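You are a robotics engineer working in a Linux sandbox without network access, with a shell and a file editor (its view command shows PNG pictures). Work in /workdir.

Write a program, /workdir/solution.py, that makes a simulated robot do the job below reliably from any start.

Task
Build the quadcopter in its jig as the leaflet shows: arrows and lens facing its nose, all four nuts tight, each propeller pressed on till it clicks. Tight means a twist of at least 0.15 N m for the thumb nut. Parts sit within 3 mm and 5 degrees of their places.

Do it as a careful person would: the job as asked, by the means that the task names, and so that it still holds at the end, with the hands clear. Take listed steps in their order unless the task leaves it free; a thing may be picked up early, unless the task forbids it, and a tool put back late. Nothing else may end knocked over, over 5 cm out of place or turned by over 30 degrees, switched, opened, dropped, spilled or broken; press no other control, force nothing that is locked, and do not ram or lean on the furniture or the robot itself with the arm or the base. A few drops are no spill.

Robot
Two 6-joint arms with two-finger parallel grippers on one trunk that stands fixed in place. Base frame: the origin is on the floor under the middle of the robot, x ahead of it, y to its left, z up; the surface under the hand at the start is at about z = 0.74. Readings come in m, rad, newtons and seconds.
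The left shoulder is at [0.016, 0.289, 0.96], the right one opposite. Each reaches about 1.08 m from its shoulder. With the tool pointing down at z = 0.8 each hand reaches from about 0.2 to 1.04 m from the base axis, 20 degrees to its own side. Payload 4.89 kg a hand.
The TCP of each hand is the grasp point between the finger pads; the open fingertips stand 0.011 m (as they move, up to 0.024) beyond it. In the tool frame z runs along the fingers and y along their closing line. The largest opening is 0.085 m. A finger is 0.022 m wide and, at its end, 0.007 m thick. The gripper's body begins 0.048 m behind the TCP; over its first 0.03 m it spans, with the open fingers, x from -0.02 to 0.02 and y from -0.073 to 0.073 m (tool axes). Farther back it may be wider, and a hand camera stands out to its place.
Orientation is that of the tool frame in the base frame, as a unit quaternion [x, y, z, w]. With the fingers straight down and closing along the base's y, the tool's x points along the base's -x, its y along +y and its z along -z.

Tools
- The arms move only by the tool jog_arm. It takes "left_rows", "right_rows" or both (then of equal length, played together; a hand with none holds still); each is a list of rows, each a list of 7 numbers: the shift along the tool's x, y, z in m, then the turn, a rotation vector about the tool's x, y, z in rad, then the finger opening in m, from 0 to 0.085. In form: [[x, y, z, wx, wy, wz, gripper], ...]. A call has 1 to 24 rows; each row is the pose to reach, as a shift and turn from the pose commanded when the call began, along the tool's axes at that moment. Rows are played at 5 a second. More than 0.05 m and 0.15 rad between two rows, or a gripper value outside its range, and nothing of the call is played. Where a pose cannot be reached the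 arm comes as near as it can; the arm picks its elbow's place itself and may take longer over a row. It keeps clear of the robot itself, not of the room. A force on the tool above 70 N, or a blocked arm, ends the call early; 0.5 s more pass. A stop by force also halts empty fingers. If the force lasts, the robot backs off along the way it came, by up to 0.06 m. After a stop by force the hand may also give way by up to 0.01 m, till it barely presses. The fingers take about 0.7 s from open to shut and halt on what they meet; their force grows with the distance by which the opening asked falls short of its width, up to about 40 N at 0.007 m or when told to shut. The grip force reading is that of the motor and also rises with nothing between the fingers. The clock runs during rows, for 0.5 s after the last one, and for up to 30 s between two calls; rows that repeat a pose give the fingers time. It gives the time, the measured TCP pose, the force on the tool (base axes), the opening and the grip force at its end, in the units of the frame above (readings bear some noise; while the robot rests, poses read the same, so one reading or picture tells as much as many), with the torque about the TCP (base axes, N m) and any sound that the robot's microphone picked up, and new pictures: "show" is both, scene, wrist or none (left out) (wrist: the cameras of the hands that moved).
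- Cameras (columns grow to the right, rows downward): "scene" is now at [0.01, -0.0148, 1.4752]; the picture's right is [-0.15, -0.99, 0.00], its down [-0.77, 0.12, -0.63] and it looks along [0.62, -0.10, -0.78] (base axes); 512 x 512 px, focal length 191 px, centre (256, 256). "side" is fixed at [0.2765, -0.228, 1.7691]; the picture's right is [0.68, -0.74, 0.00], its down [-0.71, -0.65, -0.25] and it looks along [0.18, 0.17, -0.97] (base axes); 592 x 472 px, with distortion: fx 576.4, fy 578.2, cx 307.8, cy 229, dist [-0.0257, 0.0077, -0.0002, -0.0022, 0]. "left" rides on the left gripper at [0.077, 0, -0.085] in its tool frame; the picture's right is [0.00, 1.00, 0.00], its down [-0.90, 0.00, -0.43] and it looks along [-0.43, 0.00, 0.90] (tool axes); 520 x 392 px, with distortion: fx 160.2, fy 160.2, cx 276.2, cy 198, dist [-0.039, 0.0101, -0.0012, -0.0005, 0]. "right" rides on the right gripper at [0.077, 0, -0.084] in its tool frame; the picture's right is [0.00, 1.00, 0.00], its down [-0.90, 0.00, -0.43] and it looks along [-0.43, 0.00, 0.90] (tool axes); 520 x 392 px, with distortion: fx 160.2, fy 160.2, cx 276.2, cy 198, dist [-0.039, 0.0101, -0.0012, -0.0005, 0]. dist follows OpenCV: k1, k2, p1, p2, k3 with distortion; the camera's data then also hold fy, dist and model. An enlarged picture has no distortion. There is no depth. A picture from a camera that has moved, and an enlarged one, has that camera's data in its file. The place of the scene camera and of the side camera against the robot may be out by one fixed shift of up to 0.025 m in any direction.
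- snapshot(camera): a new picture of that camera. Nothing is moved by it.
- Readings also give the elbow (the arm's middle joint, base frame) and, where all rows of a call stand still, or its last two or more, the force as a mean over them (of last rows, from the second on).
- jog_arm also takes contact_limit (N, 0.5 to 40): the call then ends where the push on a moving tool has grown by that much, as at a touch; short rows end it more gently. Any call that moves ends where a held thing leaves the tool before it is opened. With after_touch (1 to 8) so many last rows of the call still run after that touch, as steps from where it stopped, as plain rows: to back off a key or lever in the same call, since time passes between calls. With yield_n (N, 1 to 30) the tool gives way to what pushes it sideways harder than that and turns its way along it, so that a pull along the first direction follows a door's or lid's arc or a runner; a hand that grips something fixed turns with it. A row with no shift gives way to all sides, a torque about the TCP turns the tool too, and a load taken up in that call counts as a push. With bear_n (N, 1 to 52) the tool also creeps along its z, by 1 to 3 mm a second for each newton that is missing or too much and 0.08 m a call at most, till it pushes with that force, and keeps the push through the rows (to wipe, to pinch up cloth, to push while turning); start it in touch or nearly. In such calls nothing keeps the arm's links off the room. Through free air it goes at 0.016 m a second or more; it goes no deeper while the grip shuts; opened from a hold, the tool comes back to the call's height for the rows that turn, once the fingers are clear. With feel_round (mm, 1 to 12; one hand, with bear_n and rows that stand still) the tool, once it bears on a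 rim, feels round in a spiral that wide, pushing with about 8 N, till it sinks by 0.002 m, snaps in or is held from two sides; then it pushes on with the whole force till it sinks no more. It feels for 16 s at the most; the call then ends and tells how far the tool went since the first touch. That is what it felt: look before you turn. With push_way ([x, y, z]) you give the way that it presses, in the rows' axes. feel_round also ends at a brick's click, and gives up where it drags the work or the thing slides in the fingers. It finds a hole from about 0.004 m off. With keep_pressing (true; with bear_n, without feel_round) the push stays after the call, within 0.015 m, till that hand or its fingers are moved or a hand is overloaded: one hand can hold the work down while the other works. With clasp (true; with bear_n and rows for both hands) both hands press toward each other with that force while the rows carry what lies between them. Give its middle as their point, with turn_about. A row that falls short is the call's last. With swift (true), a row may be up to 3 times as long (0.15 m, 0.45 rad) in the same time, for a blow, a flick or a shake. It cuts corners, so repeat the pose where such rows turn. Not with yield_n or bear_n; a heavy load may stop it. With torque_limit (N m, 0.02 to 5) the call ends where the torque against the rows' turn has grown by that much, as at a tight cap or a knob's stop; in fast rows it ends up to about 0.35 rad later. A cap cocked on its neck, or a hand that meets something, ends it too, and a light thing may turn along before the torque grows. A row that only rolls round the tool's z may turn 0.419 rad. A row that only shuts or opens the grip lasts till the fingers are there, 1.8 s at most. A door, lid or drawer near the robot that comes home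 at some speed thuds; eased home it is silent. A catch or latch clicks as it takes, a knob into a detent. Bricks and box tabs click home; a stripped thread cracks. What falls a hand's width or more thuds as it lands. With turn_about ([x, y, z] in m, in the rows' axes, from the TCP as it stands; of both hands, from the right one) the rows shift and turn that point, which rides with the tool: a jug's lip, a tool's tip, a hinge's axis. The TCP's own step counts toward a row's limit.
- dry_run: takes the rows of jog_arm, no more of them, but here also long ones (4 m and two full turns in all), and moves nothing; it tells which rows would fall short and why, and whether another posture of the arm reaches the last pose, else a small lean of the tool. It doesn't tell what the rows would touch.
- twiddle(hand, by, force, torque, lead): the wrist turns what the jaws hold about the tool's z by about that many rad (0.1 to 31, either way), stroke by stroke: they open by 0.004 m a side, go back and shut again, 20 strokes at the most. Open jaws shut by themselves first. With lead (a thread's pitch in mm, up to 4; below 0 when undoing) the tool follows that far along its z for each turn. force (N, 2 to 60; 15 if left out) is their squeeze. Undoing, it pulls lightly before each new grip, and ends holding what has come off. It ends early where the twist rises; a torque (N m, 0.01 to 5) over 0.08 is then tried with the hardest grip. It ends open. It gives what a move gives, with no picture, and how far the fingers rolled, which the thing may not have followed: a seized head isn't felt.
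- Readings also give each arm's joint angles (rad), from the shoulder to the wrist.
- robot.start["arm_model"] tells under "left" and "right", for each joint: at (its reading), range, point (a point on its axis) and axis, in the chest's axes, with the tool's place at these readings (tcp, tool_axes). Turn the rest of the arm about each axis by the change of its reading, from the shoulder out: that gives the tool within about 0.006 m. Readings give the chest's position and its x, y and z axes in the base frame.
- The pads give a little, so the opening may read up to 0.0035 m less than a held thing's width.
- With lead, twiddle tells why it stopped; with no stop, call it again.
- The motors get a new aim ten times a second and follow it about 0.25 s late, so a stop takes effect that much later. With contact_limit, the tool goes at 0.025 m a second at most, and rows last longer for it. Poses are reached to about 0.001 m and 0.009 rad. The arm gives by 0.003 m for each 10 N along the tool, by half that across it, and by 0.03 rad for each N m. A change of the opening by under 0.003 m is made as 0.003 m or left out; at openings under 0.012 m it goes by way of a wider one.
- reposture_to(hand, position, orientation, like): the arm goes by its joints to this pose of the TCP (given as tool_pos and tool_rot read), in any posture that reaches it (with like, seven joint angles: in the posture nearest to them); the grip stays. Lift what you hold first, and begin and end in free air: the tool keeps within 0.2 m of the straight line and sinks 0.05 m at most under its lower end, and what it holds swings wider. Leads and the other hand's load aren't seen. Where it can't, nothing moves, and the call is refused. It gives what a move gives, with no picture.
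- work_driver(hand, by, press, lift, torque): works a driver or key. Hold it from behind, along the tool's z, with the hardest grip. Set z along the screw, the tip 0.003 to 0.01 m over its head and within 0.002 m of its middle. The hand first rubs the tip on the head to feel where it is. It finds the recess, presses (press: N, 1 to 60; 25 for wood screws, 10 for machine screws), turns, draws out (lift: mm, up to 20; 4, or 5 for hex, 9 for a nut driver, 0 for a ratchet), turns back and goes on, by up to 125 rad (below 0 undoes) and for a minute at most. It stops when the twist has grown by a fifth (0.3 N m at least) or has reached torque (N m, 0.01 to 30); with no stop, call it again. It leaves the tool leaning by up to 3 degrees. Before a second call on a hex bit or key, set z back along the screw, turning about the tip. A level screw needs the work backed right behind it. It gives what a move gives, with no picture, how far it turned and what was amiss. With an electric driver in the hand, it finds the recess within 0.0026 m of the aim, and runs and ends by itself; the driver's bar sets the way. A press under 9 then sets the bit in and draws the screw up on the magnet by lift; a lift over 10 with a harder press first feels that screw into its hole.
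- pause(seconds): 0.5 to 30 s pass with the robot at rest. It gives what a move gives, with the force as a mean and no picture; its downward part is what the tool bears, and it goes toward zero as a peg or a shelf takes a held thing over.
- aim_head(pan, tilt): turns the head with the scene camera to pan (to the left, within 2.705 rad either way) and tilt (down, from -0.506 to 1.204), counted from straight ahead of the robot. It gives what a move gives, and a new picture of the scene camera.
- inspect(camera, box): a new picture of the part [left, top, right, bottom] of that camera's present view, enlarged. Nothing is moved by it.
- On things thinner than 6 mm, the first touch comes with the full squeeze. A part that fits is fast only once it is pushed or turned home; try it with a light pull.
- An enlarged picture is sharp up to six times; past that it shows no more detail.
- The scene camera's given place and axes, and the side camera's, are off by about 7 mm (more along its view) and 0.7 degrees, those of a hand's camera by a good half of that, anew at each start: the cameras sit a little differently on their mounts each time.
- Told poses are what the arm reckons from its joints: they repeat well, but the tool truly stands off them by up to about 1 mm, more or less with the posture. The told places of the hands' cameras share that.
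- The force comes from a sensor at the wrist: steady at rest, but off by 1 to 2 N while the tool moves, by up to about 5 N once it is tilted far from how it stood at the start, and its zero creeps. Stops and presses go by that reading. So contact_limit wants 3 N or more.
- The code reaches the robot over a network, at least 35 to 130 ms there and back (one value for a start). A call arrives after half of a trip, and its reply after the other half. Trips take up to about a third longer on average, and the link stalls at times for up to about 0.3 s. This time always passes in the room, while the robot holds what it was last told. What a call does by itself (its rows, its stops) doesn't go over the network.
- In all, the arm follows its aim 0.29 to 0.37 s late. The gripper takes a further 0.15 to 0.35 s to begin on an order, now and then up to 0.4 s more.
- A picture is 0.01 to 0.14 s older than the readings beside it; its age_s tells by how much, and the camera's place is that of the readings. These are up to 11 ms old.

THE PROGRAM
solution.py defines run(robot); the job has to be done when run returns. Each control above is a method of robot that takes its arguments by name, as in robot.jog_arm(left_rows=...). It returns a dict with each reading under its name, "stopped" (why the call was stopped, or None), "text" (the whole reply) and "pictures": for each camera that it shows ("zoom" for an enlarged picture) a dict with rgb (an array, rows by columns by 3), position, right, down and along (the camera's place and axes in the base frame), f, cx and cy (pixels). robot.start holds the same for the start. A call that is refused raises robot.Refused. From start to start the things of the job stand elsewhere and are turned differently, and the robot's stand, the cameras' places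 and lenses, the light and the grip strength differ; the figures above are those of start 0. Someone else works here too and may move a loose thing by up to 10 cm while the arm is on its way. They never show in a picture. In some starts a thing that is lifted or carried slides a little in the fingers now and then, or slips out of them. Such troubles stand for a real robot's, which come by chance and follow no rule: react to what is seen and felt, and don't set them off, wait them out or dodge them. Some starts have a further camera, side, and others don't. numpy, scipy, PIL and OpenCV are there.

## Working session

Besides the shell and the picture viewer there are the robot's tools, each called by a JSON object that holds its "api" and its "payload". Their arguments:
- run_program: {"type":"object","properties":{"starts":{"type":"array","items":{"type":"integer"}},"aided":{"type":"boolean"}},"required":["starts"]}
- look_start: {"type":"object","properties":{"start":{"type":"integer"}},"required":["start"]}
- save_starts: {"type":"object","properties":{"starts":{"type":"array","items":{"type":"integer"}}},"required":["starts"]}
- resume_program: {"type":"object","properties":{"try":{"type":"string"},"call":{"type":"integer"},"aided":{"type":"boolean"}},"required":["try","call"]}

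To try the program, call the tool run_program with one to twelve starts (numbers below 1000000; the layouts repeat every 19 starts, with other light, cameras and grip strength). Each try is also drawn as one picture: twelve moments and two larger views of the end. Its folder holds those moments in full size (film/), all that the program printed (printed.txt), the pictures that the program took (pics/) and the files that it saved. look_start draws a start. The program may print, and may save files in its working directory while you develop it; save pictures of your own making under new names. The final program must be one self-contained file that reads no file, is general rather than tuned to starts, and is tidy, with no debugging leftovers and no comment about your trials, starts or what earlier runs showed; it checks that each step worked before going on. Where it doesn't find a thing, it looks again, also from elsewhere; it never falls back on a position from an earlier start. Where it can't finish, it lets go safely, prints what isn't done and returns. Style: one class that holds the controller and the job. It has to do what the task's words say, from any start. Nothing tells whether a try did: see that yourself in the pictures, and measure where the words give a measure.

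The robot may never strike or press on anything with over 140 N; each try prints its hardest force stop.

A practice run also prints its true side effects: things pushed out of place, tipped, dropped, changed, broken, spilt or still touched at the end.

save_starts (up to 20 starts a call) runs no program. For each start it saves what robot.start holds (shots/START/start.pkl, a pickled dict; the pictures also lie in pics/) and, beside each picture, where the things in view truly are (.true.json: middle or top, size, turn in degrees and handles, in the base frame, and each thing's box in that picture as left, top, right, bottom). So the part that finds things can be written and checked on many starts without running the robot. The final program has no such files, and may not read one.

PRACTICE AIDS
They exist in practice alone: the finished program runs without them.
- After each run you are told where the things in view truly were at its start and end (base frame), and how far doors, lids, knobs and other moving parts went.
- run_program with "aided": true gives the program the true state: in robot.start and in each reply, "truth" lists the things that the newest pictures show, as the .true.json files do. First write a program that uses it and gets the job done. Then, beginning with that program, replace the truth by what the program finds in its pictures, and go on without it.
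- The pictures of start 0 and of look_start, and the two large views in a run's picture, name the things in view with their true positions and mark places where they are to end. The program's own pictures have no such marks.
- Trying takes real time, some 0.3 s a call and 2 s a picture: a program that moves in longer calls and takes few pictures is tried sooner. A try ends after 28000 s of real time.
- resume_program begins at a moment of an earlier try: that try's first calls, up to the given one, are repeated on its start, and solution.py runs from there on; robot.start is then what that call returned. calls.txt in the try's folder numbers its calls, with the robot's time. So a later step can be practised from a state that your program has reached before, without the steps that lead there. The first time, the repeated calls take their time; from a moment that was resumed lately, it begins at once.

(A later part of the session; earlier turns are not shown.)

```bash
cd /workdir && cat src/d_bench.py
```

```text
# ---------------------------------------------------------------- the hand and the bench

MAX_TILT = np.radians(56)


def reach(opening):
    """How far the fingertips stand beyond the TCP at an opening, both in mm."""
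    return np.interp(opening, [0, 12, 25, 40, 60, 85], [23.2, 23.7, 23.7, 22.3, 18.8, 11])


@cache
def hand_model(opening):
    """The fingers in the tool frame, at an opening in whole mm."""
    tip, half = reach(opening), opening / 2
    solids = []
    for side in (1, -1):
        solids += [Solid(oblong(22, 7, 0, side * (half + 3.5)), tip - 38, tip, "grey"),
                   Solid(oblong(15, 7, 0, side * (half + 10.5)), tip - 41, tip - 6, "grey"),
                   Solid(oblong(32, 34, 0, side * (half + 18)), -48, tip - 39, "grey")]
    return Model(solids, 3)


def palm_points():
    palm = Model([Solid(oblong(44, 154), -90, -46, "grey"), Solid(oblong(50, 60, -34), -130, -75, "grey"),
                  Solid(oblong(84, 60, 61), -130, -77, "grey"), Solid(circle(46, sides=12), -290, -92, "grey")], 10)
    return np.concatenate([palm.points, palm.scatter(250)[0]])


PALM = palm_points()


def hull(opening):
    return np.concatenate([hand_model(round(opening / MM)).points, PALM]).astype(np.float32)


class Bench:
    """A map of the bench round the jig in cells of 1 mm: the mat, the leaflet and whatever else was seen."""

    SHAPE = np.array([950, 1300])

    def __init__(self, frame):
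        self.origin = frame.p[:2] - [0.4, 0.65]
        self.mat_level = frame.p[2] - MAT_BELOW_FRAME
        self.table_level = self.mat_level - MAT_THICKNESS
        self.seen = np.zeros(self.SHAPE, bool)
        self.colours = np.full(self.SHAPE, KNOWN, np.uint8)
        outline = self.cells(frame(np.c_[oblong(*MAT_SIZE), np.zeros(4)]))[:, ::-1].copy()
        self.mat = cv2.fillConvexPoly(np.zeros(self.SHAPE, np.uint8), outline, 1) > 0
        self.ground = np.where(self.mat, self.mat_level, self.table_level).astype(np.float32)
        self.leaflet = np.zeros(self.SHAPE, np.float32)

    def cells(self, points):
        return np.clip((np.asarray(points)[..., :2] - self.origin) / MM, 0, self.SHAPE - 1).astype(np.int32)

    def levels(self, point, radius):
        """The heights of the bench round a point, lowest first."""
        cells = self.cells(circle(radius, *point[:2], sides=8))
        return np.unique(self.ground[cells[:, 0], cells[:, 1]]).tolist()

    def record(self, view):
        """Notes what a picture from above shows, except where the hand hides the bench."""
        span = self.cells(view.on_level(np.array([(0, 0), (0, 1), (1, 0), (1, 1)]) * view.size, self.table_level))
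        window = tuple(slice(a, b + 1) for a, b in zip(span.min(0), span.max(0)))
        ground = np.stack(np.mgrid[window], -1) * MM + self.origin
        pixels = view.pixels(np.dstack([ground, self.ground[window]]))
        u, v = np.moveaxis(np.clip(np.round(pixels), 0, view.size - 1).astype(int), -1, 0)
        fresh = view.inside(pixels) & ~view.behind_hand[v, u]
        self.colours[window][fresh] = view.colours[v, u][fresh]
        self.seen[window] |= fresh

    def outline_leaflet(self):
        """Large pale things behind the mat are taken as walls that lean back from their foot."""
        pale = np.isin(self.colours, (GREY, PALE, WHITE)) & ~np.maximum.accumulate(self.mat[::-1].any(1))[::-1, None]
        _, labels, stats, _ = cv2.connectedComponentsWithStats(cv2.morphologyEx(pale.astype(np.uint8), cv2.MORPH_OPEN, disc(3)))
        large = np.flatnonzero(stats[1:, cv2.CC_STAT_AREA] > 600) + 1
        depth = np.cumsum(np.maximum.accumulate(np.isin(labels, large), 0), 0)
        self.leaflet = np.where(depth > 0, self.table_level + np.minimum(0.01 + 2 * MM * depth, 0.27), 0).astype(np.float32)

    def draw(self, things):
        """The heights of known things, given as (model, pose)."""
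        tops = np.zeros(self.SHAPE, np.float32)
        for corners in sorted((pose(s.corners) for model, pose in things for s in model.solids), key=lambda c: c[:, 2].max()):
            cv2.fillConvexPoly(tops, cv2.convexHull(self.cells(corners)[:, ::-1].copy()), float(corners[:, 2].max()))
        return tops


class Obstacles:
    """The bench with given things on it, as heights that the hand has to stay above."""

    MARGINS, COSTS = (1, 2, 5, 12), np.array([100, 5, 1.5, 0.4, 8])

    def __init__(self, bench, things):
        self.bench, ground = bench, bench.ground
        solid = np.maximum.reduce([ground, bench.leaflet, bench.draw(things)])
        strange = cv2.morphologyEx((~np.isin(bench.colours, (MAT, WOOD, KNOWN))).astype(np.uint8), cv2.MORPH_OPEN,
                                   np.ones((4, 4), np.uint8))
        guessed = np.where(bench.seen, strange * (ground + np.where(bench.mat, 0.018, 0.04)), ground + 0.08)
        self.maps = np.stack([cv2.dilate(solid, disc(margin)) for margin in self.MARGINS]
                             + [cv2.dilate(guessed.astype(np.float32), disc(2))], -1)
        self.maps[..., 2:4] += np.where(self.maps[..., 2:4] > bench.mat_level + 0.02, np.float32([0.002, 0.008]), 0)

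    def cost(self, poses, points):
        """For each pose of a body of points, how near it comes to things: 100 or more is a collision."""
        costs = []
        for first in range(0, len(poses), 300):
            R = np.array([pose.R for pose in poses[first:first + 300]], np.float32)
            p = np.array([pose.p for pose in poses[first:first + 300]], np.float32)
            world = points @ R.transpose(0, 2, 1) + p[:, None]
            cells = self.bench.cells(world)
            touch = self.maps[cells[..., 0], cells[..., 1]] > world[..., 2:] - 0.4 * MM
            costs.append(touch.any(1) @ self.COSTS)
        return np.concatenate(costs) if costs else np.zeros(0)

    def dropped(self, model, pose):
        """Where a thing first meets something if it falls straight down."""
        points = pose(model.points)
        cells = self.bench.cells(points)
        return pose.shifted(Z * np.max(self.maps[cells[:, 0], cells[:, 1], 0] - points[:, 2]))

    def free_sites(self, radius, near, reserved):
        """Roomy places for a part of that radius with their costs, best first, none on the reserved things."""
        bench = self.bench
        free = (self.maps[..., [0, 4]].max(-1) < bench.ground + 0.002) & (bench.draw(reserved) == 0)
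        room = cv2.distanceTransform(free.astype(np.uint8), cv2.DIST_L2, 5)[::4, ::4] * MM - min(radius, 0.03)
        places = np.dstack([np.stack(np.mgrid[:bench.SHAPE[0]:4, :bench.SHAPE[1]:4], -1) * MM + bench.origin,
                            bench.ground[::4, ::4]])
        off_mat = cv2.distanceTransform((~bench.mat).astype(np.uint8), cv2.DIST_L2, 5)[::4, ::4] * MM
        merit = np.minimum(room, 0.032) - 0.04 * np.linalg.norm(places - near, axis=-1) - 0.2 * off_mat
        merit[(room < 0.004) | (off_mat > 0.12) | (np.linalg.norm(places - near, axis=-1) < 0.03)] = -np.inf
        sites = []
        while len(sites) < 12 and np.isfinite(merit.max()):
            best = np.unravel_index(np.argmax(merit), merit.shape)
            sites.append((places[best], 150 * (0.032 - merit[best])))
            merit[np.linalg.norm(places - places[best], axis=-1) < 0.04] = -np.inf
        return sites


# ---------------------------------------------------------------- grasps

@dataclass
class Plan:
    cost: float
    grip: Grip
    opening: float
    grasp: Pose         # of the tool, from the part
    pick: Pose          # of the tool
    target: Pose        # of the part
    fits: bool          # whether the part goes to its seat, or to a better place on the mat

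    def __lt__(self, other):
        return self.cost < other.cost


def split_turn(R):
    """A tool's orientation as its heading about the vertical and its tilt away from straight down."""
    tilt = swing(-Z, R[:, 2])
    return Pose(R=turn(-tilt) @ R @ DOWN).yaw, tilt


@dataclass(eq=False)
class Hand:
    """What is known of one arm and its camera."""
    name: str
    side: int                   # 1 for the left, -1 for the right
    shoulder: np.ndarray
    lens: View                  # its camera's whole picture
    eye: Pose                   # of its camera as told, from the tool
    aim: Pose                   # as last commanded
    opening: float
    mount: Pose = field(default_factory=Pose)   # of its camera as measured, from eye
    cast: tuple = (0, 0)        # its camera's colour cast
    frame: Pose = None          # the quadcopter's frame as this arm reckons it
    load: "Load" = None

    def bearing(self, point):
        """The hand's heading at that point when its last joint is in the middle of its range."""
        dx, dy = point[:2] - self.shoulder[:2]
        return np.arctan2(dy, dx) + self.side * np.arcsin(min(1, 0.134 / np.hypot(dx, dy)))

    def heading(self, tool):
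        """The tool's heading, counted so that the last joint need not pass its end between two of them."""
        return self.bearing(tool.p) + wrap(split_turn(tool.R)[0] - self.bearing(tool.p))

    def cramp(self, tool):
        """By how much the wrist comes too near to the shoulder or the trunk for the arm to fold."""
        wrist = tool.backed(0.243).p
        least = np.interp(wrist[2], [1.01, 1.12], [0.29, 0.23])
        return max(0, least - np.linalg.norm(wrist[:2] - self.shoulder[:2])) + 0.15 * max(0, 0.24 - wrist[0])

    def line(self, start, goal, step=0.045):
        """Poses one row apart that lead from start to goal."""
        heading, tilt = self.heading(start), split_turn(start.R)[1]
        shift, roll, lean = goal.p - start.p, self.heading(goal) - heading, split_turn(goal.R)[1] - tilt
        count = int(np.ceil(max(np.linalg.norm(shift) / step, (abs(roll) + np.linalg.norm(lean)) / 0.13) - 1e-6))
        return [Pose(start.p + share * shift, turn(tilt + share * lean) @ turn(Z * (heading + share * roll)) @ DOWN)
                for share in np.arange(1, count + 1) / max(count, 1)]

    def viewpoint(self, point, distance, lean, heading):
        """The tool's pose from which the camera sees the point from that far, and that far off the vertical."""
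        camera = upright(point, heading)(distance * np.array([-np.sin(lean), 0, np.cos(lean)]))
        return pointing_down(camera, heading) @ Pose(-self.eye.p)


@dataclass
class Load:
    part: Part
    plan: Plan
    held: Pose          # of the part, from the tool
    slide: float = 0.0  # how far it has moved in the fingers


def turning_grasps(part):
    """Tilted grasps of a part as it lies, each with a cost and a side that it can then be set down to have up."""
    kind, spins = part.kind, [0.0]
    if not kind.symmetry:
        up = part.pose.R[2]
        spins = around(12)[:6] if abs(up[2]) > 0.99 else np.arctan2(up[1], up[0]) + np.array([0, -0.25, 0.25])
    across, deep = np.meshgrid(np.arange(-12, 12.5) * MM, np.arange(-4, 18, 0.5) * MM, indexing="ij")
    for spin, grip in itertools.product(spins, kind.grips):
        spun, middle = upright(yaw=spin), grip.patch.mean(0)
        sky = (part.pose @ spun).R[2]
        if abs(sky @ grip.axis) > 0.75:
            continue
        corners, points = kind.model.corners - middle, kind.model.scatter(600)[0] - middle
        beyond = np.abs(points @ grip.axis) / MM - grip.width / 2
        fingers = hand_model(round(grip.width + 9)).corners - Z * reach(grip.width) * MM
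        down = unit(-sky + (sky @ grip.axis) * grip.axis)
        for along in (turn(grip.axis * pitch) @ down for pitch in np.radians(np.arange(-55, 56, 5))):
            R = np.stack([np.cross(grip.axis, along), grip.axis, along], 1)
            tips = across[..., None] * R[:, 0] + deep[..., None] * along
            x, _, z = ((grip.patch - middle) @ R).T
            cover = np.mean((np.abs(x - across[..., None]) < 9.5 * MM) & (z < deep[..., None] - 0.5 * MM), -1)
            x, _, z = (points @ R).T
            in_the_way = z + np.where((beyond > 0.5) & (beyond < 19), -MM, 0.055)
            deepest = np.where(np.abs(x - across[:, :1]) < np.where(beyond > 0.5, 0.013, 0.024), in_the_way, 1).min(1)

            def room(up, tips=tips, fingers=fingers @ R.T, corners=corners):
                return (tips @ up + (fingers @ up).min() - (corners @ up).min()) / MM

            usable = (cover > min(0.3, 0.6 * cover.max())) & (deep < deepest[:, None]) & (room(sky) > 0.9)
            for (up, turns_left), limit in itertools.product(kind.rests, np.radians([55, 50, 40])):
                askew = max(0, angle_between(along, -up) - limit)
                if askew > (not turns_left) * kind.slack + 1e-6 or (askew < 1e-6 and limit < 0.9):
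                    continue
                up = turn(unit(swing(up, -along)) * askew) @ up
                drop = np.maximum(0, 1.2 - room(up))
                costs = np.where(usable & (drop < 4 + 10 * kind.slack),
                                 6 * (1 - np.minimum(cover, 0.9)) + 1.2 * drop + np.hypot(100 * across, 20 * deep), np.inf)
                shallow = [np.where(room(sky) > least, costs, np.inf) for least in (0, 4, 15.5)]
                for k in {np.argmin(some) for some in shallow if np.isfinite(some.min())}:
                    cost = costs.flat[k] + 20 * turns_left + 12 * askew + 2 * angle_between(along, -up) ** 2
                    for yaw in around(2):
                        grasp = spun @ Pose(middle + tips.reshape(-1, 3)[k], R) @ upright(-Z * reach(grip.width) * MM, yaw)
                        yield cost, grip, grasp, spun.R @ up, drop.flat[k] * MM


class Planner:
    """Chooses where one hand takes a part and where it puts it."""

    def __init__(self, obstacles, hand):
        self.obstacles, self.hand, self.heading = obstacles, hand, hand.heading

    def cost(self, tools, opening):
        """Nearness to things, and awkwardness for the arm, of each of these tool poses."""
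        costs = self.obstacles.cost(tools, hull(opening))
        for k in np.flatnonzero(costs < 100):
            tool = tools[k]
            roll, tilt = abs(self.heading(tool) - self.hand.bearing(tool.p)), angle_between(tool.R[:, 2], -Z)
            costs[k] += 0.15 * roll ** 2 + 2 * tilt ** 2 + 400 * self.hand.cramp(tool)
            costs[k] += 100 * (roll > 2.95 - 0.3 * tilt or tilt > MAX_TILT)
        return costs

    def openings(self, grip):
        return [((grip.width + 9) * MM, 0.0), ((grip.width + 5) * MM, 2.0)]

    def to_seat(self, part, target):
        """Ways to take the part straight to its seat."""
        kind, plans = part.kind, []
        grip = kind.grips[0]
        for rank, tip in enumerate(kind.tips):
            grasps = [pointing_down((np.array(tip) + Z * reach(grip.width)) * MM, yaw) for yaw in around(kind.headings)]
            targets = [target @ upright(yaw=yaw) for yaw in around(kind.symmetry or kind.headings)]
            picks = [part.pose @ grasp for grasp in grasps]
            for opening, tightness in self.openings(grip):
                for grasp, pick, pick_cost in zip(grasps, picks, self.cost(picks, opening)):
                    if pick_cost >= 100:
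                        continue
                    places = [target @ grasp for target in targets]
                    costs = self.cost(places, opening) + [0.1 * abs(self.heading(p) - self.heading(pick)) for p in places]
                    if costs.min() < 100:
                        plans.append(Plan(pick_cost + tightness + 1.5 * rank + min(costs.min(), 3), grip, opening, grasp,
                                          pick, targets[np.argmin(costs)], True))
        return plans

    def pinches(self, part):
        """Tool poses and openings that straddle a small part anyhow: shutting the fingers turns it square to them."""
        if part.kind.model.radius > 0.025:
            return []
        corners, opening = part.pose(part.kind.model.corners), 2 * part.kind.model.radius + 0.003
        tools, penalties = [], []
        for yaw, pitch, offset, rise in itertools.product(around(24), (0, -0.4, 0.4), np.arange(-12, 13, 3) * MM, (2, 6)):
            tips = np.r_[part.middle[:2], corners[:, 2].min() + (rise + 11 * abs(pitch)) * MM]
            tools.append(pointing_down(tips, yaw) @ Pose(X * offset, turn(Y * pitch)) @ Pose(-Z * reach(20) * MM))
            penalties.append(600 * abs(offset) + 0.5 * rise + 4 * abs(pitch))
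        costs = self.cost(tools, opening)
        return [(tools[k], opening) for k in np.argsort(costs + penalties)[:12] if costs[k] < 100]

    def set_down(self, kind, grasp, opening, up, drop, sites, heading):
        """The cost and the part's pose for the best way to let it go with that side up, so far over a site."""
        resting = Pose(R=turn(swing(up, Z)))
        resting.p = -np.r_[resting(kind.model.centre)[:2], resting(kind.model.corners)[:, 2].min() - drop]
        targets = [upright(site, yaw) @ resting for site, _ in sites for yaw in around(16)]
        tools = [target @ grasp for target in targets]
        costs = self.cost(tools, opening) + self.obstacles.cost([t.shifted(Z * MM) for t in targets], kind.model.points)
        costs += np.repeat([cost for _, cost in sites], 16) + [0.2 * abs(self.heading(tool) - heading) for tool in tools]
        if abs(up[2]) < 0.1:
            ahead = [Pose(t(kind.model.centre), DOWN).turned(Z * np.arctan2(-t.R[1, 2], -t.R[0, 2]), t(kind.model.centre))
                     @ Pose(R=turn(-Y * 0.85)) @ Pose(-Z * 0.028) for t in targets]
            costs += 2 * np.minimum(self.cost(ahead, opening), 15)
        return (costs.min(), targets[np.argmin(costs)]) if targets else (np.inf, None)

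    def to_bench(self, part, sites):
        """Ways to move the part to a free place, as near to upright as one move gets it. A few of each sort."""
        options, picks = list(turning_grasps(part)), []
        for grip in part.kind.grips:
            own = [option for option in options if option[1] is grip]
            for opening, tightness in self.openings(grip):
                costs = self.cost([part.pose @ option[2] for option in own], opening)
                picks += [(cost + extra + tightness, opening, *rest) for (cost, *rest), extra in zip(own, costs) if extra < 100]
        plans, tried = [], []
        for cost, opening, grip, grasp, up, drop in sorted(picks, key=lambda pick: pick[0]):
            pick = part.pose @ grasp
            if len(plans) >= 10 or len(tried) >= 40:
                break
            if any(up @ other > 0.97 and np.linalg.norm(pick.step_to(like)[3:]) < 0.25 + 0.35 * found - 0.2 * (not found)
                   for other, like, found in tried):
                continue
            extra, target = self.set_down(part.kind, grasp, opening, up, drop, sites, self.heading(pick))
            tried.append((up, pick, extra < 100))
            if extra < 100:
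                plans.append(Plan(cost + min(extra, 12) + 4, grip, opening, grasp, pick, target, False))
        return plans
```

```bash
cd /workdir && cat src/c_kit.py
```

```text
# ---------------------------------------------------------------- the kit

CORNERS = [(1, 1), (1, -1), (-1, -1), (-1, 1)]
OVERTURNED = Pose(R=turn(X * np.pi))
MAT_SIZE, MAT_THICKNESS, MAT_BELOW_FRAME = np.array([0.306, 0.696]), 14 * MM, 13.5 * MM
MOTOR = 91.7    # mm along an arm, from its hole


def frame_model():
    solids = [Solid(oblong(91.9, 91.9, corner=3), -3, 0, "grey", edges="t"),
              Solid(arrow(25.4, 32.9, 40.7, 5, 13.3), 0, 0, "white"),
              Solid(oblong(14.7, 15.7, -42, corner=0.8), 0, 7.6, "amber", edges="t"),
              Solid(oblong(22.2, 30, 55.05), 0, 8, "grey", edges="t"),
              Solid(oblong(18.6, 26.4, 55.05), 8, 8, "grey")]
    for quarter in (upright(yaw=yaw) for yaw in around(4)):
        solids += [Solid(circle(2.5, 27, 27, 16), 0, 42.3, "steel", place=quarter, edges="s"),
                   Solid(circle(1.5, 27, 27, 16), 43.3, 43.3, "steel", place=quarter),
                   Solid(circle(1.5, 15.25, 15.25, 12), 0, 21, "steel", place=quarter, edges="s"),
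                   Solid(circle(11, 91.95, 91.95), -13.5, -0.2, "grey", place=quarter, edges="t")]
        solids += [Solid(oblong(3.8, 9.9, 48.4, y), -13.5, -0.6, "grey", place=quarter, edges="t") for y in (24, -24)]
    return Model(solids, 1.5)


def arm_model():
    return Model([Solid(oblong(88, 16, 36, corner=1.5), 0, 6, "grey", edges="tb"),
                  Solid(circle(3.1, sides=16), 6, 6, "hole"),
                  Solid(circle(15, MOTOR), 0, 6, "grey", edges="sb"),
                  Solid(circle(12, MOTOR), 6, 11.3, "steel", edges=""),
                  Solid(circle(14, MOTOR), 11.3, 23.6, "steel"),
                  Solid(circle(14, MOTOR), 23.6, 25.6, "steel", top=circle(11.9, MOTOR), edges=""),
                  Solid(circle(2.5, MOTOR, 0, 16), 25.6, 32, "steel", edges="sb"),
                  Solid(circle(1.5, MOTOR, 0, 12), 33, 33, "steel"),
                  Solid(oblong(9, 16.3, 49.8), 0, 7.8, "white", edges="t")], 1.5)


def board_model(width, block, height, paint):
    k = block / 22
    solids = [Solid(oblong(width, width, corner=2.5), 7.1, 8.7, paint),
              Solid(oblong(block - 0.4, block - 0.4, corner=0.5), 8.7, height, paint, edges="t"),
              Solid(arrow(-8.95 * k, -0.1, 8.95 * k, 5.85 * k, 15.3 * k), height, height, "white")]
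    for sx, sy in CORNERS:
        solids += [Solid(circle(1.9, 15.25 * sx, 15.25 * sy, 12), 8.7, 8.7, "hole"),
                   Solid(circle(3.2, 15.25 * sx, 15.25 * sy, 12), 0, 7.1, "leg", edges="sb")]
    return Model(solids)


def camera_model():
    forward = Pose([0, 0, 17 * MM], turn(Y * np.pi / 2))
    return Model([Solid(oblong(17.8, 23.7, corner=1), 0.2, 25.8, "yellow"),
                  Solid(circle(7), 8.9, 17.9, "lens", top=circle(6.5), place=forward)])


def sleeve_model():
    return Model([Solid(circle(6.5), 0.2, 24.8, "red"), Solid(circle(2.9), 24.8, 24.8, "hole"),
                  Solid(circle(2.9), -0.2, -0.2, "hole", place=OVERTURNED)])


def plate_model():
    return Model([Solid(oblong(72, 72, corner=6), 0, 3.1, "grey", edges="t"),
                  Solid(oblong(17.85, 17.85, corner=1), 3.1, 11, "cream", edges="tb"),
                  Solid(oblong(12.9, 12.9), 11, 11, "cream")]
                 + [Solid(circle(2.9, 27 * sx, 27 * sy, 16), 3.1, 3.1, "hole") for sx, sy in CORNERS])


def nut_model():
    return Model([Solid(circle(9.6), 4, 14, "brass"), Solid(circle(6.4), 0, 4, "brass", edges="sb"),
                  Solid(circle(2.75), 14, 14, "hole"), Solid(circle(2.75), 0, 0, "hole", place=OVERTURNED)])


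def propeller_model(paint, sense):
    root = [(7, -4.3), (15, -7.1), (23, -8.6), (32, -7.1), (44, -4.4), (44, 8.1), (32, 8.2), (15, 6.8), (7, 4.3)]
    end = [(44, -4.2), (72, -2.4), (75.5, 0.8), (72, 4.6), (58, 7), (44, 8.1)]
    pitched = Pose([0, 0, 3.3 * MM], turn(X * 0.315 * sense))
    return Model([Solid(circle(7.5), 0, 12, paint, edges="s"),
                  Solid(circle(7.5), 12, 16, paint, top=circle(6.1), edges="ts"),
                  Solid(circle(2.5), 0, 0, "hole", place=OVERTURNED)]
                 + [Solid(np.array(piece)[::sense] * [1, sense], -0.15, 0.15, paint, place=upright(yaw=yaw) @ pitched,
                          edges="tb") for yaw in around(2) for piece in (root, end)], 2)


@dataclass
class Grip:
    """Two opposite faces that the pads can take: in mm, in the part's frame."""
    axis: np.ndarray
    width: float
    low: tuple
    high: tuple

    @property
    def patch(self):
        """Points midway between the faces, spread over the box from low to high."""
        return np.unique(list(itertools.product(*np.linspace(self.low, self.high, 9).T)), axis=0) * MM


@dataclass(eq=False)
class Kind:
    """A sort of part and how it is handled."""
    name: str
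    model: Model
    colours: tuple      # by which it is first spotted
    grips: list         # the first serves for fitting it
    tips: list          # where the fingertips may stand for fitting, best first (mm)
    headings: int       # how many ways round the hand may hold it for fitting
    symmetry: int       # how many ways round it may sit; 0 for any
    rests: list         # the sides that it may have up, each with the turns left to do from there
    guises: list = ()   # moves after which it looks much the same
    slack: float = 0.0  # the tilt from which it falls upright when it is let go

    def resting_side(self, pose):
        """The side that is nearest to being up in that pose, and the turns left to do from there."""
        if not self.symmetry and abs(pose.R[2, 2]) < 0.7:
            return unit(pose.R[2] * [1, 1, 0]), 1
        return max(self.rests, key=lambda rest: pose.R[2] @ rest[0])

    def turn_between(self, a, b):
        """The angle between two poses, as far as it shows on such a part."""
        if self.symmetry:
            return min(np.linalg.norm(a.step_to(b @ upright(yaw=yaw))[3:]) for yaw in around(self.symmetry))
        angle = angle_between(a.R[:, 2], b.R[:, 2])
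        return min(angle, np.pi - angle) if self is SLEEVE else angle

    @cached_property
    def first_turns(self):
        """Orientations from which a search starts: each way of resting, and a spread of others."""
        yaws = around(24 if self.model.radius < 0.04 else 48)
        resting = [turn(Z * yaw) @ turn(swing(up, Z)) for up, _ in self.rests for yaw in yaws]
        return np.concatenate([resting, Rotation.random(500, 0).as_matrix()])

    @cached_property
    def area(self):
        """The area of its outline, as seen from somewhere above."""
        skin = self.model.skin
        return skin.area * np.mean(np.sum(np.maximum(skin.directions @ skin.normals.T, 0) * skin.shows, 1)[:12])


def turns_about(height, *vectors):
    return [Pose().turned(vector, Z * height * MM) for vector in vectors]


def square_grips(width, z0, z1):
    half = width / 2
    return [Grip(Y, width, (-half, 0, z0), (half, 0, z1)), Grip(X, width, (0, -half, z0), (0, half, z1))]


def board(name, width, block, height, paint, colour):
    return Kind(name, board_model(width, block, height, paint), (colour,),
                square_grips(block, 9, height) + square_grips(width, 7.9, 7.9), [(0, 0, 9.5), (0, 0, 11)], 4, 1,
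                FLAT, turns_about(0, *np.outer(around(4)[1:], Z)), 1.36)


def propeller(name, paint, colour, sense):
    return Kind(name, propeller_model(paint, sense), (colour,),
                [Grip(Y, 15, (0, 0, 0), (0, 0, 12)), Grip(Z, 16, (-4, -4, 8), (4, 4, 8))], [(0, 0, 1.5)], 2, 2,
                FLAT, turns_about(3.3, X * np.pi), 1.3)


FLAT = [(Z, 0), (-Z, 2)]
FRAME = Kind("frame", frame_model(), NEUTRAL, [], [], 0, 1, FLAT[:1])
ARM = Kind("motor arm", arm_model(), NEUTRAL,
           [Grip(Y, 16, (37, 0, 0), (59, 0, 6)), Grip(X, 28, (MOTOR, 0, 11.5), (MOTOR, 0, 23.5))],
           [(48, 0, -5), (48, 0, -1), (48, 0, 1.2), (26, 0, 1.2)], 2, 1, FLAT + [(Y, 1), (-Y, 1)], slack=0.6)
ESC = board("speed controller", 41, 22, 15, "green", GREEN)
CONTROLLER = board("flight controller", 38, 20, 17, "blue", BLUE)
CAMERA = Kind("camera", camera_model(), (YELLOW,),
              [Grip(Y, 24, (-8, 0, 1), (8, 0, 25)), Grip(X, 27, (4.5, -5, 12), (4.5, 5, 22)),
               Grip(Z, 26, (-8, -11, 13), (8, 11, 13))],
              [(0, 0, 12)], 2, 1, FLAT + [(X, 1), (-X, 1), (Y, 1), (-Y, 1), (turn(-Y * 0.85) @ Z, 1)],
              [a @ b for a in turns_about(13, 0 * Z, Z * np.pi) for b in turns_about(13, *np.outer(around(4), X))][1:])
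SLEEVE = Kind("sleeve", sleeve_model(), (RED,), [Grip(Y, 13, (0, 0, 1), (0, 0, 24)), Grip(Z, 25, (-4, -4, 12.5), (4, 4, 12.5))],
              [(0, 0, 14), (0, 0, 17)], 24, 0, [(Z, 0), (-Z, 0), (X, 1), (-X, 1)])
PLATE = Kind("top plate", plate_model(), NEUTRAL, square_grips(18, 3.5, 11) + square_grips(72, 1.5, 1.5),
             [(0, 0, 3.9), (0, 0, 5.5)], 4, 4, FLAT, slack=1.36)
NUT = Kind("thumb nut", nut_model(), (YELLOW, WHITE), [Grip(Y, 19.4, (0, 0, 4.5), (0, 0, 13.5)), Grip(Z, 14, (-4, -4, 7), (4, 4, 7))],
           [(0, 0, 4)], 24, 0, FLAT + [(X, 1), (-X, 1)], turns_about(9, X * np.pi))
GREEN_PROPELLER = propeller("green propeller", "lime", LIME, -1)
ORANGE_PROPELLER = propeller("orange propeller", "orange", ORANGE, 1)
PROPELLERS = (GREEN_PROPELLER, ORANGE_PROPELLER)
RACKED, RACK_HEIGHT = (ARM, PLATE, *PROPELLERS), 8.5 * MM


@dataclass(eq=False)
class Seat:
    """A place in the quadcopter. Heights are in mm above the frame's top."""
    name: str
    kind: Kind
    x: float
    y: float
    height: float       # of the part when it is home
    entry: float        # where it meets its post, pin or cradle
    rest: float         # where it comes to rest before it is screwed or pressed home
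    yaw: float = 0.0
    carrier: "Seat" = None
    fast: bool = False  # whether its nut has come tight, or its propeller has clicked
    pose: Pose = None   # as measured once the part is there, from the frame

    def pose_at(self, height):
        return upright(np.array([self.x, self.y, height]) * MM, self.yaw)

    def carries(self, pose):
        """Whether a nut or propeller in that pose is on its post or shaft."""
        x, y, height = pose.p / MM
        return (self.rest > self.height and np.hypot(x - self.x, y - self.y) < 3
                and self.height - 4 < height < self.entry - 1 and pose.R[2, 2] > 0.98)

    def holds(self, pose, share=1.0):
        """Whether a part in that pose is home and fast, within a share of the leeway allowed."""
        if self.rest > self.height and not self.fast:
            return False
        if self.carrier:
            return self.carries(pose)
        home, centre = self.pose_at(self.height), self.kind.model.centre
        return (np.linalg.norm(pose(centre) - home(centre)) < share * 2.6 * MM
                and self.kind.turn_between(pose, home) < share * np.radians(4.5))


def leaflet_steps():
    """All seats, in the order of the leaflet."""
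    names = ["front left", "front right", "rear right", "rear left"]
    posts = [(name, 27 * sx, 27 * sy, np.arctan2(sy, sx)) for name, (sx, sy) in zip(names, CORNERS)]
    arms = [Seat(f"{name} arm", ARM, x, y, 0, 43.3, 0, yaw) for name, x, y, yaw in posts]
    return (arms
            + [Seat("speed controller", ESC, 0, 0, 0, 23, 0), Seat("flight controller", CONTROLLER, 0, 0, 8.7, 23, 8.7),
               Seat("camera", CAMERA, 55, 0, 0, 8, 0)]
            + [Seat(f"{name} sleeve", SLEEVE, x, y, 6, 43.3, 6) for name, x, y, _ in posts]
            + [Seat("top plate", PLATE, 0, 0, 31, 43.3, 31)]
            + [Seat(f"{name} nut", NUT, x, y, 34, 43.3, 38.2) for name, x, y, _ in posts]
            + [Seat(f"{name} propeller", kind, 91.85 * np.sign(x), 91.85 * np.sign(y), 25.6, 33, 30.6, yaw, arm)
               for (name, x, y, yaw), kind, arm in zip(posts, PROPELLERS * 2, arms)])


@dataclass(eq=False)
class Part:
    kind: Kind
    pose: Pose
    colour: float = 1.0     # how well the pictures' colours
    support: float = 1.0    # and edges agree with it
    lead: float = 1.0       # by how much it beats the best other orientation
    tries: int = 0

    @property
    def likely(self):
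        return bool(self.colour > 0.42 and self.support > 0.15 and self.colour + self.support > 0.8)

    @property
    def middle(self):
        return self.pose(self.kind.model.centre)

    def overlaps(self, other):
        return np.linalg.norm(self.middle - other.middle) < max(0.011, 0.35 * self.kind.model.radius * (self.kind is other.kind))


def locate(kind, views, guess, ground, floors, known=()):
    """The part of that kind, above the ground, that best explains the pictures round a guess of its middle.

    It is sought resting at each height in floors (None: at any height), and in the known poses.
    """
    model, stereo, found = kind.model, len(views) > 1, []

    def refine(starts):
        colours = [colour_fit(model, pose, views) for pose in starts]
        least = max(colours + [colour for _, colour, _, _ in found]) - 0.35
        for pose in (pose for pose, colour in zip(starts, colours) if colour > least):
            up, turns_left = kind.resting_side(pose)
            level = pose.turned(swing(pose.R @ up, Z), pose(model.centre))
            for start, twist, bonus in [(pose, 0.08, 0), (level, [0.002, 0.002, 0.05], 0.15 if stereo or turns_left else 0.27)]:
                if angle_between(start.R @ up, pose.R @ up) < 0.45:
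                    fitted, support = fit_edges(model, start, views, (1.5, 1, 0.6, 0.4),
                                                leeway([2 * MM, 2 * MM, 2 * MM if stereo else 0.5 * MM], twist))
                    colour = colour_fit(model, fitted, views)
                    sunk = np.clip((ground - fitted(model.corners)[:, 2].min()) / MM - 2, 0, 4)
                    found.append((colour + support + bonus - 0.15 * sunk, colour, support, fitted))
        return max(found, key=lambda entry: entry[0])

    pose = refine([*known, *(pose for floor in floors for pose in
                             search_poses(model, views, guess, kind.first_turns, floor, axial=not kind.symmetry))])[3]
    score, colour, support, pose = refine([pose @ guise for guise in kind.guises])
    rivals = [rival for rival, _, _, other in found if kind.turn_between(pose, other) > 0.6]
    if kind is SLEEVE and pose.R[2, 2] < 0:
        pose = pose.turned(pose.R[:, 0] * np.pi, pose(model.centre))
    if not kind.symmetry:
        pose = Pose(pose.p, turn(swing(Z, pose.R[:, 2])))
    return Part(kind, pose, colour, support, lead=score - max(rivals, default=0))
```

```bash
cd /workdir && cat dev/trace.py && cat dev/tw_track.py && cat build.sh dev/sec.sh dev/ed.py dev/rv.py
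```

```text
# ================================================================ development trace
import time as _time, pickle as _pickle, traceback as _tb
np.set_printoptions(linewidth=200, precision=1, suppress=True)
class _T:
    log = None; B = None; n = 0; views = []; depth = 0
def _say(*a):
    t = _T.B.readings['time_s'] if _T.B else 0
    print('%6.1f c%-4d %s' % (t, _T.n, ' ' * _T.depth + ' '.join(str(x) for x in a)), file=_T.log, flush=True)
def _pp(pose):
    f = _T.B.hand.frame or Pose(); q = f.inv() @ pose
    return '[%.1f %.1f %.1f] tilt %.1f yaw %.1f' % (*(q.p * 1e3), np.degrees(angle_between(q.R[:, 2], Z)), np.degrees(q.yaw))
def _pt(p): return '%s %s c%.2f s%.2f l%.2f' % (p.kind.name, _pp(p.pose), p.colour, p.support, p.lead) if p else 'None'
def _pl(p):
    if not p: return 'None'
    g = p.grasp
    return 'cost %.1f %s w%.0f open %.0f tilt %.0f head %.2f tip %s -> %s tilt %.0f head %.2f' % (p.cost, 'fit' if p.fits else 'MAT', p.grip.width, p.opening * 1e3,
        np.degrees(angle_between(p.pick.R[:, 2], -Z)), _T.B.hand.heading(p.pick), g(Z * reach(p.grip.width) * MM) * 1e3, _pp(p.target), np.degrees(angle_between((p.target @ g).R[:, 2], -Z)), _T.B.hand.heading(p.target @ g))
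def _shot(view, items, tag):
    im = (255 * (view.rgb / 255.) ** .8).astype(np.uint8).copy()
    for model, pose in items:
        for p in np.clip(view.pixels(pose(model.points[model.visible(pose.inv()(view.camera.p))])), -999, 999):
            cv2.circle(im, (int(round(p[0] * 16)), int(round(p[1] * 16))), 12, (255, 0, 255), -1, cv2.LINE_AA, 4)
    cv2.imwrite('s%04d_%s.jpg' % (view.n, tag.replace(' ', '_')), im[::-1, ::-1, ::-1], [1, 85])
def _wrap(name, after=None, before=None):
    f = getattr(QuadcopterBuilder, name)
    def g(s, *a, **k):
        if before: before(s, *a, **k)
        try: r = f(s, *a, **k)
        except Setback as e:
            if not getattr(e, 'said', 0): _say('!! SETBACK in', name, ':', e); e.said = 1
            raise
        if after: after(s, r, *a, **k)
        return r
    setattr(QuadcopterBuilder, name, g)
def _state(s):
    h = s.hand.name; r = s.readings
    return 'F%s w%.1f g%.0f' % (np.array(r[h + '_force']), s.width * 1e3, r[h + '_gripper_force'])
def _call(s, r, control, **k):
    _T.n += 1
    extra = [l for l in r['text'].split('\n') if l and not l.startswith(('left_', 'right_', 'time', 'chest', 'head', 'truth', 'every row')) and 'joints allow a turn' not in l]
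    extra = [l.replace('the force on the tool changed by as much as was asked; the commanded pose now lies on the row\'s line, as far along as the tool got', 'touch') for l in extra]
    opts = {a: b for a, b in k.items() if not a.endswith('rows') and a != 'hand'}
    if control != 'inspect' and (extra or 'bear_n' in k):
        f = s.hand.frame or Pose()
        _say('   #', control, opts, '|'.join(extra)[:330], 'tip z %.1f' % ((s.tool.p[2] - f.p[2]) * 1e3 - reach(s.width * 1e3)), _state(s))
def _look(s, v, *a):
    v.n = _T.n; _T.last = v
    _T.views.append(dict(n=_T.n, hand=s.hand.name, tool=(s.tool.p, s.tool.R), width=s.width, mount=(s.hand.mount.p, s.hand.mount.R), cast=s.hand.cast,
                         frame=s.hand.frame and (s.hand.frame.p, s.hand.frame.R)))
def _reloc(s, r, part, views):
    _say('  reloc', len(views), _pt(_T.found)); _shot(views[-1], [(part.kind.model, part.pose)], 'loc ' + part.kind.name)
def _load(s, ok, lifted=True):
    L = s.hand.load; v = _T.last; d = _T.held.step_to(L.held)
    _say('  inhand' if lifted else '  gripped', 'd', d[:3] * 1e3, np.degrees(d[3:]), 'own c%.2f s%.2f' % (colour_fit(L.part.kind.model, s.tool @ L.held, [v]),
         fit_edges(L.part.kind.model, s.tool @ L.held, [v], (.4,), leeway(1e-5, 1e-5))[1]), '' if lifted else _state(s))
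    _shot(v, [(L.part.kind.model, s.tool @ L.held)], ('held ' if lifted else 'grip ') + L.part.kind.name)
def _exam(s, ok, seat, p, share):
    if share < 1 or ok: _say('  examine', 'OK' if ok else 'DOUBT', _pt(p), 'd', (p.pose.p - (s.hand.frame @ seat.pose_at(seat.height)).p) * 1e3)
    if share < 1: _shot(_T.last, [(p.kind.model, p.pose)], 'seat ' + p.kind.name)
def _shaft(s, r, seat):
    arm = seat.carrier.pose; d = np.r_[seat.x, seat.y, 0] * MM - arm(X * MOTOR * MM)
    _say('  shaft', '%.1f %.1f' % (seat.x, seat.y), 'moved', d[:2] * 1e3); _shot(_T.last, [(ARM.model, s.hand.frame @ arm.shifted(d * [1, 1, 0]))], 'shaft')
_locate = locate
def locate(*a, **k):
    _T.found = _locate(*a, **k); return _T.found
def _ident(s, p, place, kinds):
    _say('  identify', (place - s.hand.frame.p) * 1e3, _pt(p) if p else 'no: ' + _pt(_T.found))
    _shot(_T.last, [((p or _T.found).kind.model, (p or _T.found).pose)], 'id' if p else 'idno')
def _map(s, *a):
    pal = np.array([(90,140,170),(200,170,120),(128,128,128),(255,0,0),(255,128,0),(255,255,0),(128,255,0),(0,120,40),(0,0,255),(255,255,255),(0,0,0),(190,190,190),(255,0,255)], np.uint8)
    im = pal[s.bench.colours]; im[~s.bench.seen] = 0; im[Obstacles(s.bench, s.things()).maps[..., 0] > s.bench.mat_level + .003] //= 2
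    cv2.imwrite('map%04d.png' % _T.n, im[100:850, 100:1200][::-1, ::-1, ::-1])
    _say('parts:', ' '.join(f"{k.name.split()[-1][:3]}:{sum(p.kind is k for p in s.loose)}" for k in dict.fromkeys(x.kind for x in s.seats)))
_wrap('call', _call); _wrap('look', _look)
_wrap('calibrate', lambda s, r, g: _say('calibrated', s.hand.name, 'mount', s.hand.mount.p * 1e3, 'frame', s.hand.frame.p * 1e3, np.degrees(rotvec(s.hand.frame.R))))
_wrap('set_up', _map); _wrap('survey', _map, lambda s: _say('SURVEY')); _wrap('identify', _ident)
_wrap('advance', None, lambda s, seat: _say('==', seat.name))
_wrap('choose', lambda s, p, seat: _say('  chose', s.hand_for(p).name, _pt(p)))
_wrap('plan', lambda s, p, *a: _say('  plan', _pl(p)))
def _relocfail(s, part, views): _T.rv = views
_wrap('relocate', _reloc, _relocfail)
_wrap('measure_load', _load, lambda s, **k: setattr(_T, 'held', s.hand.load.held))
_wrap('settle', lambda s, r, goal: _say('  settle miss', s.tool.step_to(goal)[:3] * 1e3))
_wrap('lower', lambda s, h, seat: _say('  lowered to %.1f (rest %.1f)' % (h, seat.rest), _state(s)))
_wrap('measure_shaft', _shaft)
_wrap('accept', _exam); _wrap('set_down', lambda s, r, t: _say('  set down', _pt(s.loose[-1])))
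def _rec(s):
    _say('RECOVER; last located', _pt(_T.found)); _shot(_T.last, [(_T.found.kind.model, _T.found.pose)], 'fail')
_wrap('recover', None, _rec)
for _n in ('play', 'approach', 'carry', 'grip', 'fasten', 'insert', 'make_room', 'stand_to_see', 'put_aside', 'rise'): _wrap(_n)
def run(robot):
    _T.log = open('log.txt', 'w'); t0 = _time.time()
    _T.B = B = QuadcopterBuilder(robot)
    if 'TWEAK' in globals(): TWEAK(B)
    try: B.build()
    except BaseException:
        _say(_tb.format_exc()); print(_tb.format_exc()[-600:])
    finally:
        _say('END real %.0f s' % (_time.time() - t0)); _pickle.dump(_T.views, open('views.pkl', 'wb')); _T.log.close()
def TWEAK(B):
    def track(s, r, seat, part):
        if seat.name.split()[-1] in ('arm', 'sleeve') and not seat.name.startswith('rear left'): return
        f = s.hand.frame
        s.hand.opening = 0.085
        s.travel(s.hand.viewpoint(f(Z * 0.01), 0.25, 0.08, 0), hold=2)
        v = s.look(f(Z * 0.01), 0.112); out = []
        fr, sup = fit_edges(FRAME.model, f, [v], (1.5, 1, .6, .4), leeway([MM, MM, .02 * MM], [.0005, .0005, .02]))
        items = []
        for a in s.seats[:4]:
            if not a.pose: continue
            p = f @ a.pose_at(0)
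            q, sp = fit_edges(ARM.model, p, [v], (3, 2, 1.5, 1, .6, .4), leeway([.7 * MM, .7 * MM, .05 * MM], [.0005, .0005, .04]))
            out.append('%.1f (hole %.1f motor %.1f s%.2f)' % (np.degrees(wrap(q.yaw - p.yaw)), p.inv()(q.p)[1] * 1e3, p.inv()(q(X * MOTOR * MM))[1] * 1e3, sp)); items.append((ARM.model, q))
        _say('  TRACK', s.hand.name[0], seat.name[:22].ljust(22), 'frame', _pp(fr)[:-9].split('tilt')[0], '%.1f s%.2f' % (np.degrees(wrap(fr.yaw - f.yaw)), sup), ' '.join(out)); _shot(v, items, 'track')
    _wrap('fasten', track)
#!/bin/bash
# ./build.sh [final | tweak-file]
cd /workdir
python - "$@" <<'P'
import sys,glob
s='\n\n\n'.join(open(f).read().strip('\n') for f in sorted(glob.glob('src/*.py')))+'\n'
if sys.argv[1:]!=['final']:
    s+=open('dev/trace.py').read()+''.join(open(f).read() for f in sys.argv[1:])
open('solution.py','w').write(s);compile(s,'solution.py','exec');print(len(s.split('\n')),'lines')
P
#!/bin/bash
# sec.sh RUN 'from-regex' [nlines] [cut]
awk -v pat="$2" 'f||$0~pat{f=1;print}' /workdir/runs/$1/log.txt | grep -v "settle miss\|^  File\|^    [a-z]\|^ *[~^]" | head -${3:-40} | cut -c1-${4:-230}
J='/workdir/src/e_job.py';K='/workdir/src/c_kit.py';B='/workdir/src/d_bench.py';V='/workdir/src/b_vision.py';G='/workdir/src/a_geom.py';T='/workdir/dev/trace.py'
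def sub(f,a,b,n=1):
    s=open(f).read(); assert s.count(a)>=1,(f,a); assert n==0 or s.count(a)==1,('ambiguous',a); open(f,'w').write(s.replace(a,b))
"""views of a run: V=load('011_start0'); V[n] -> View, with .tool .frame"""
from lib import *
from util import load_pic
def load(run):
    d=f'/workdir/runs/{run}';meta=pickle.load(open(d+'/views.pkl','rb'));pics=sorted(glob.glob(d+'/pics/*_zoom.json'),key=lambda f:int(f.split('/')[-1].split('_')[0]))
    assert len(meta)==len(pics),(len(meta),len(pics))
    class V(dict):
        def __missing__(s,n):
            m,f=[(m,f) for m,f in zip(meta,pics) if m['n']==n][0]
            v=View(load_pic(f[:-5]),Pose(*m['mount']),m['cast']);v.tool=Pose(*m['tool']);v.frame=m['frame'] and Pose(*m['frame']);v.width=m['width'];v.hand=m['hand']
            fingers=hand_model(round(v.width/MM));v.blockers=[(fingers,v.tool)];v.behind_hand=v.silhouette(fingers.solids,v.tool,MM)
            return v
    return V()
def pt(p,f):
    q=f.inv()@p.pose
    return '%s %s tilt %.1f yaw %.1f c%.2f s%.2f l%.2f'%(p.kind.name,q.p*1e3,np.degrees(angle_between(q.R[:,2],Z)),np.degrees(q.yaw),p.colour,p.support,p.lead)
```

```bash
cd /workdir && for r in runs/014_start*; do echo "== $r $(tail -1 $r/printed.txt | cut -c1-100)"; grep -h "Setback" $r/printed.txt | sort | uniq -c | cut -c1-100; done
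```

```text
== runs/014_start69 The quadcopter is built.
      1 Setback: the flight controller is no longer where it was
      1 Setback: the top plate is no longer where it was
== runs/014_start76 The quadcopter is built.
      1 Setback: the camera has shifted in the fingers
== runs/014_start78 The quadcopter is built.
      1 Setback: the sleeve is no longer where it was
== runs/014_start81 Not done: front left arm, front right arm, rear right arm, rear left arm, speed controller, flight c
== runs/014_start82 The quadcopter is built.
      1 Setback: the camera has shifted in the fingers
      1 Setback: the top plate is no longer where it was
== runs/014_start85 The quadcopter is built.
      2 Setback: the camera has shifted in the fingers
== runs/014_start86 The quadcopter is built.
      1 Setback: the motor arm is no longer where it was
      1 Setback: the motor arm slipped out of the fingers
      1 Setback: the thumb nut is no longer where it was
== runs/014_start89 The quadcopter is built.
      1 Setback: the rear left propeller has shifted in the fingers
== runs/014_start90 Not done: rear right sleeve, rear left sleeve, top plate, front left nut, front right nut, rear righ
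      3 Setback: the sleeve slipped out of the fingers
== runs/014_start91 The quadcopter is built.
      1 Setback: the top plate is no longer where it was
== runs/014_start92 The quadcopter is built.
      2 Setback: the rear left propeller has shifted in the fingers
== runs/014_start93 The quadcopter is built.
      1 Setback: the thumb nut is no longer where it was
      1 Setback: the top plate is no longer where it was
```

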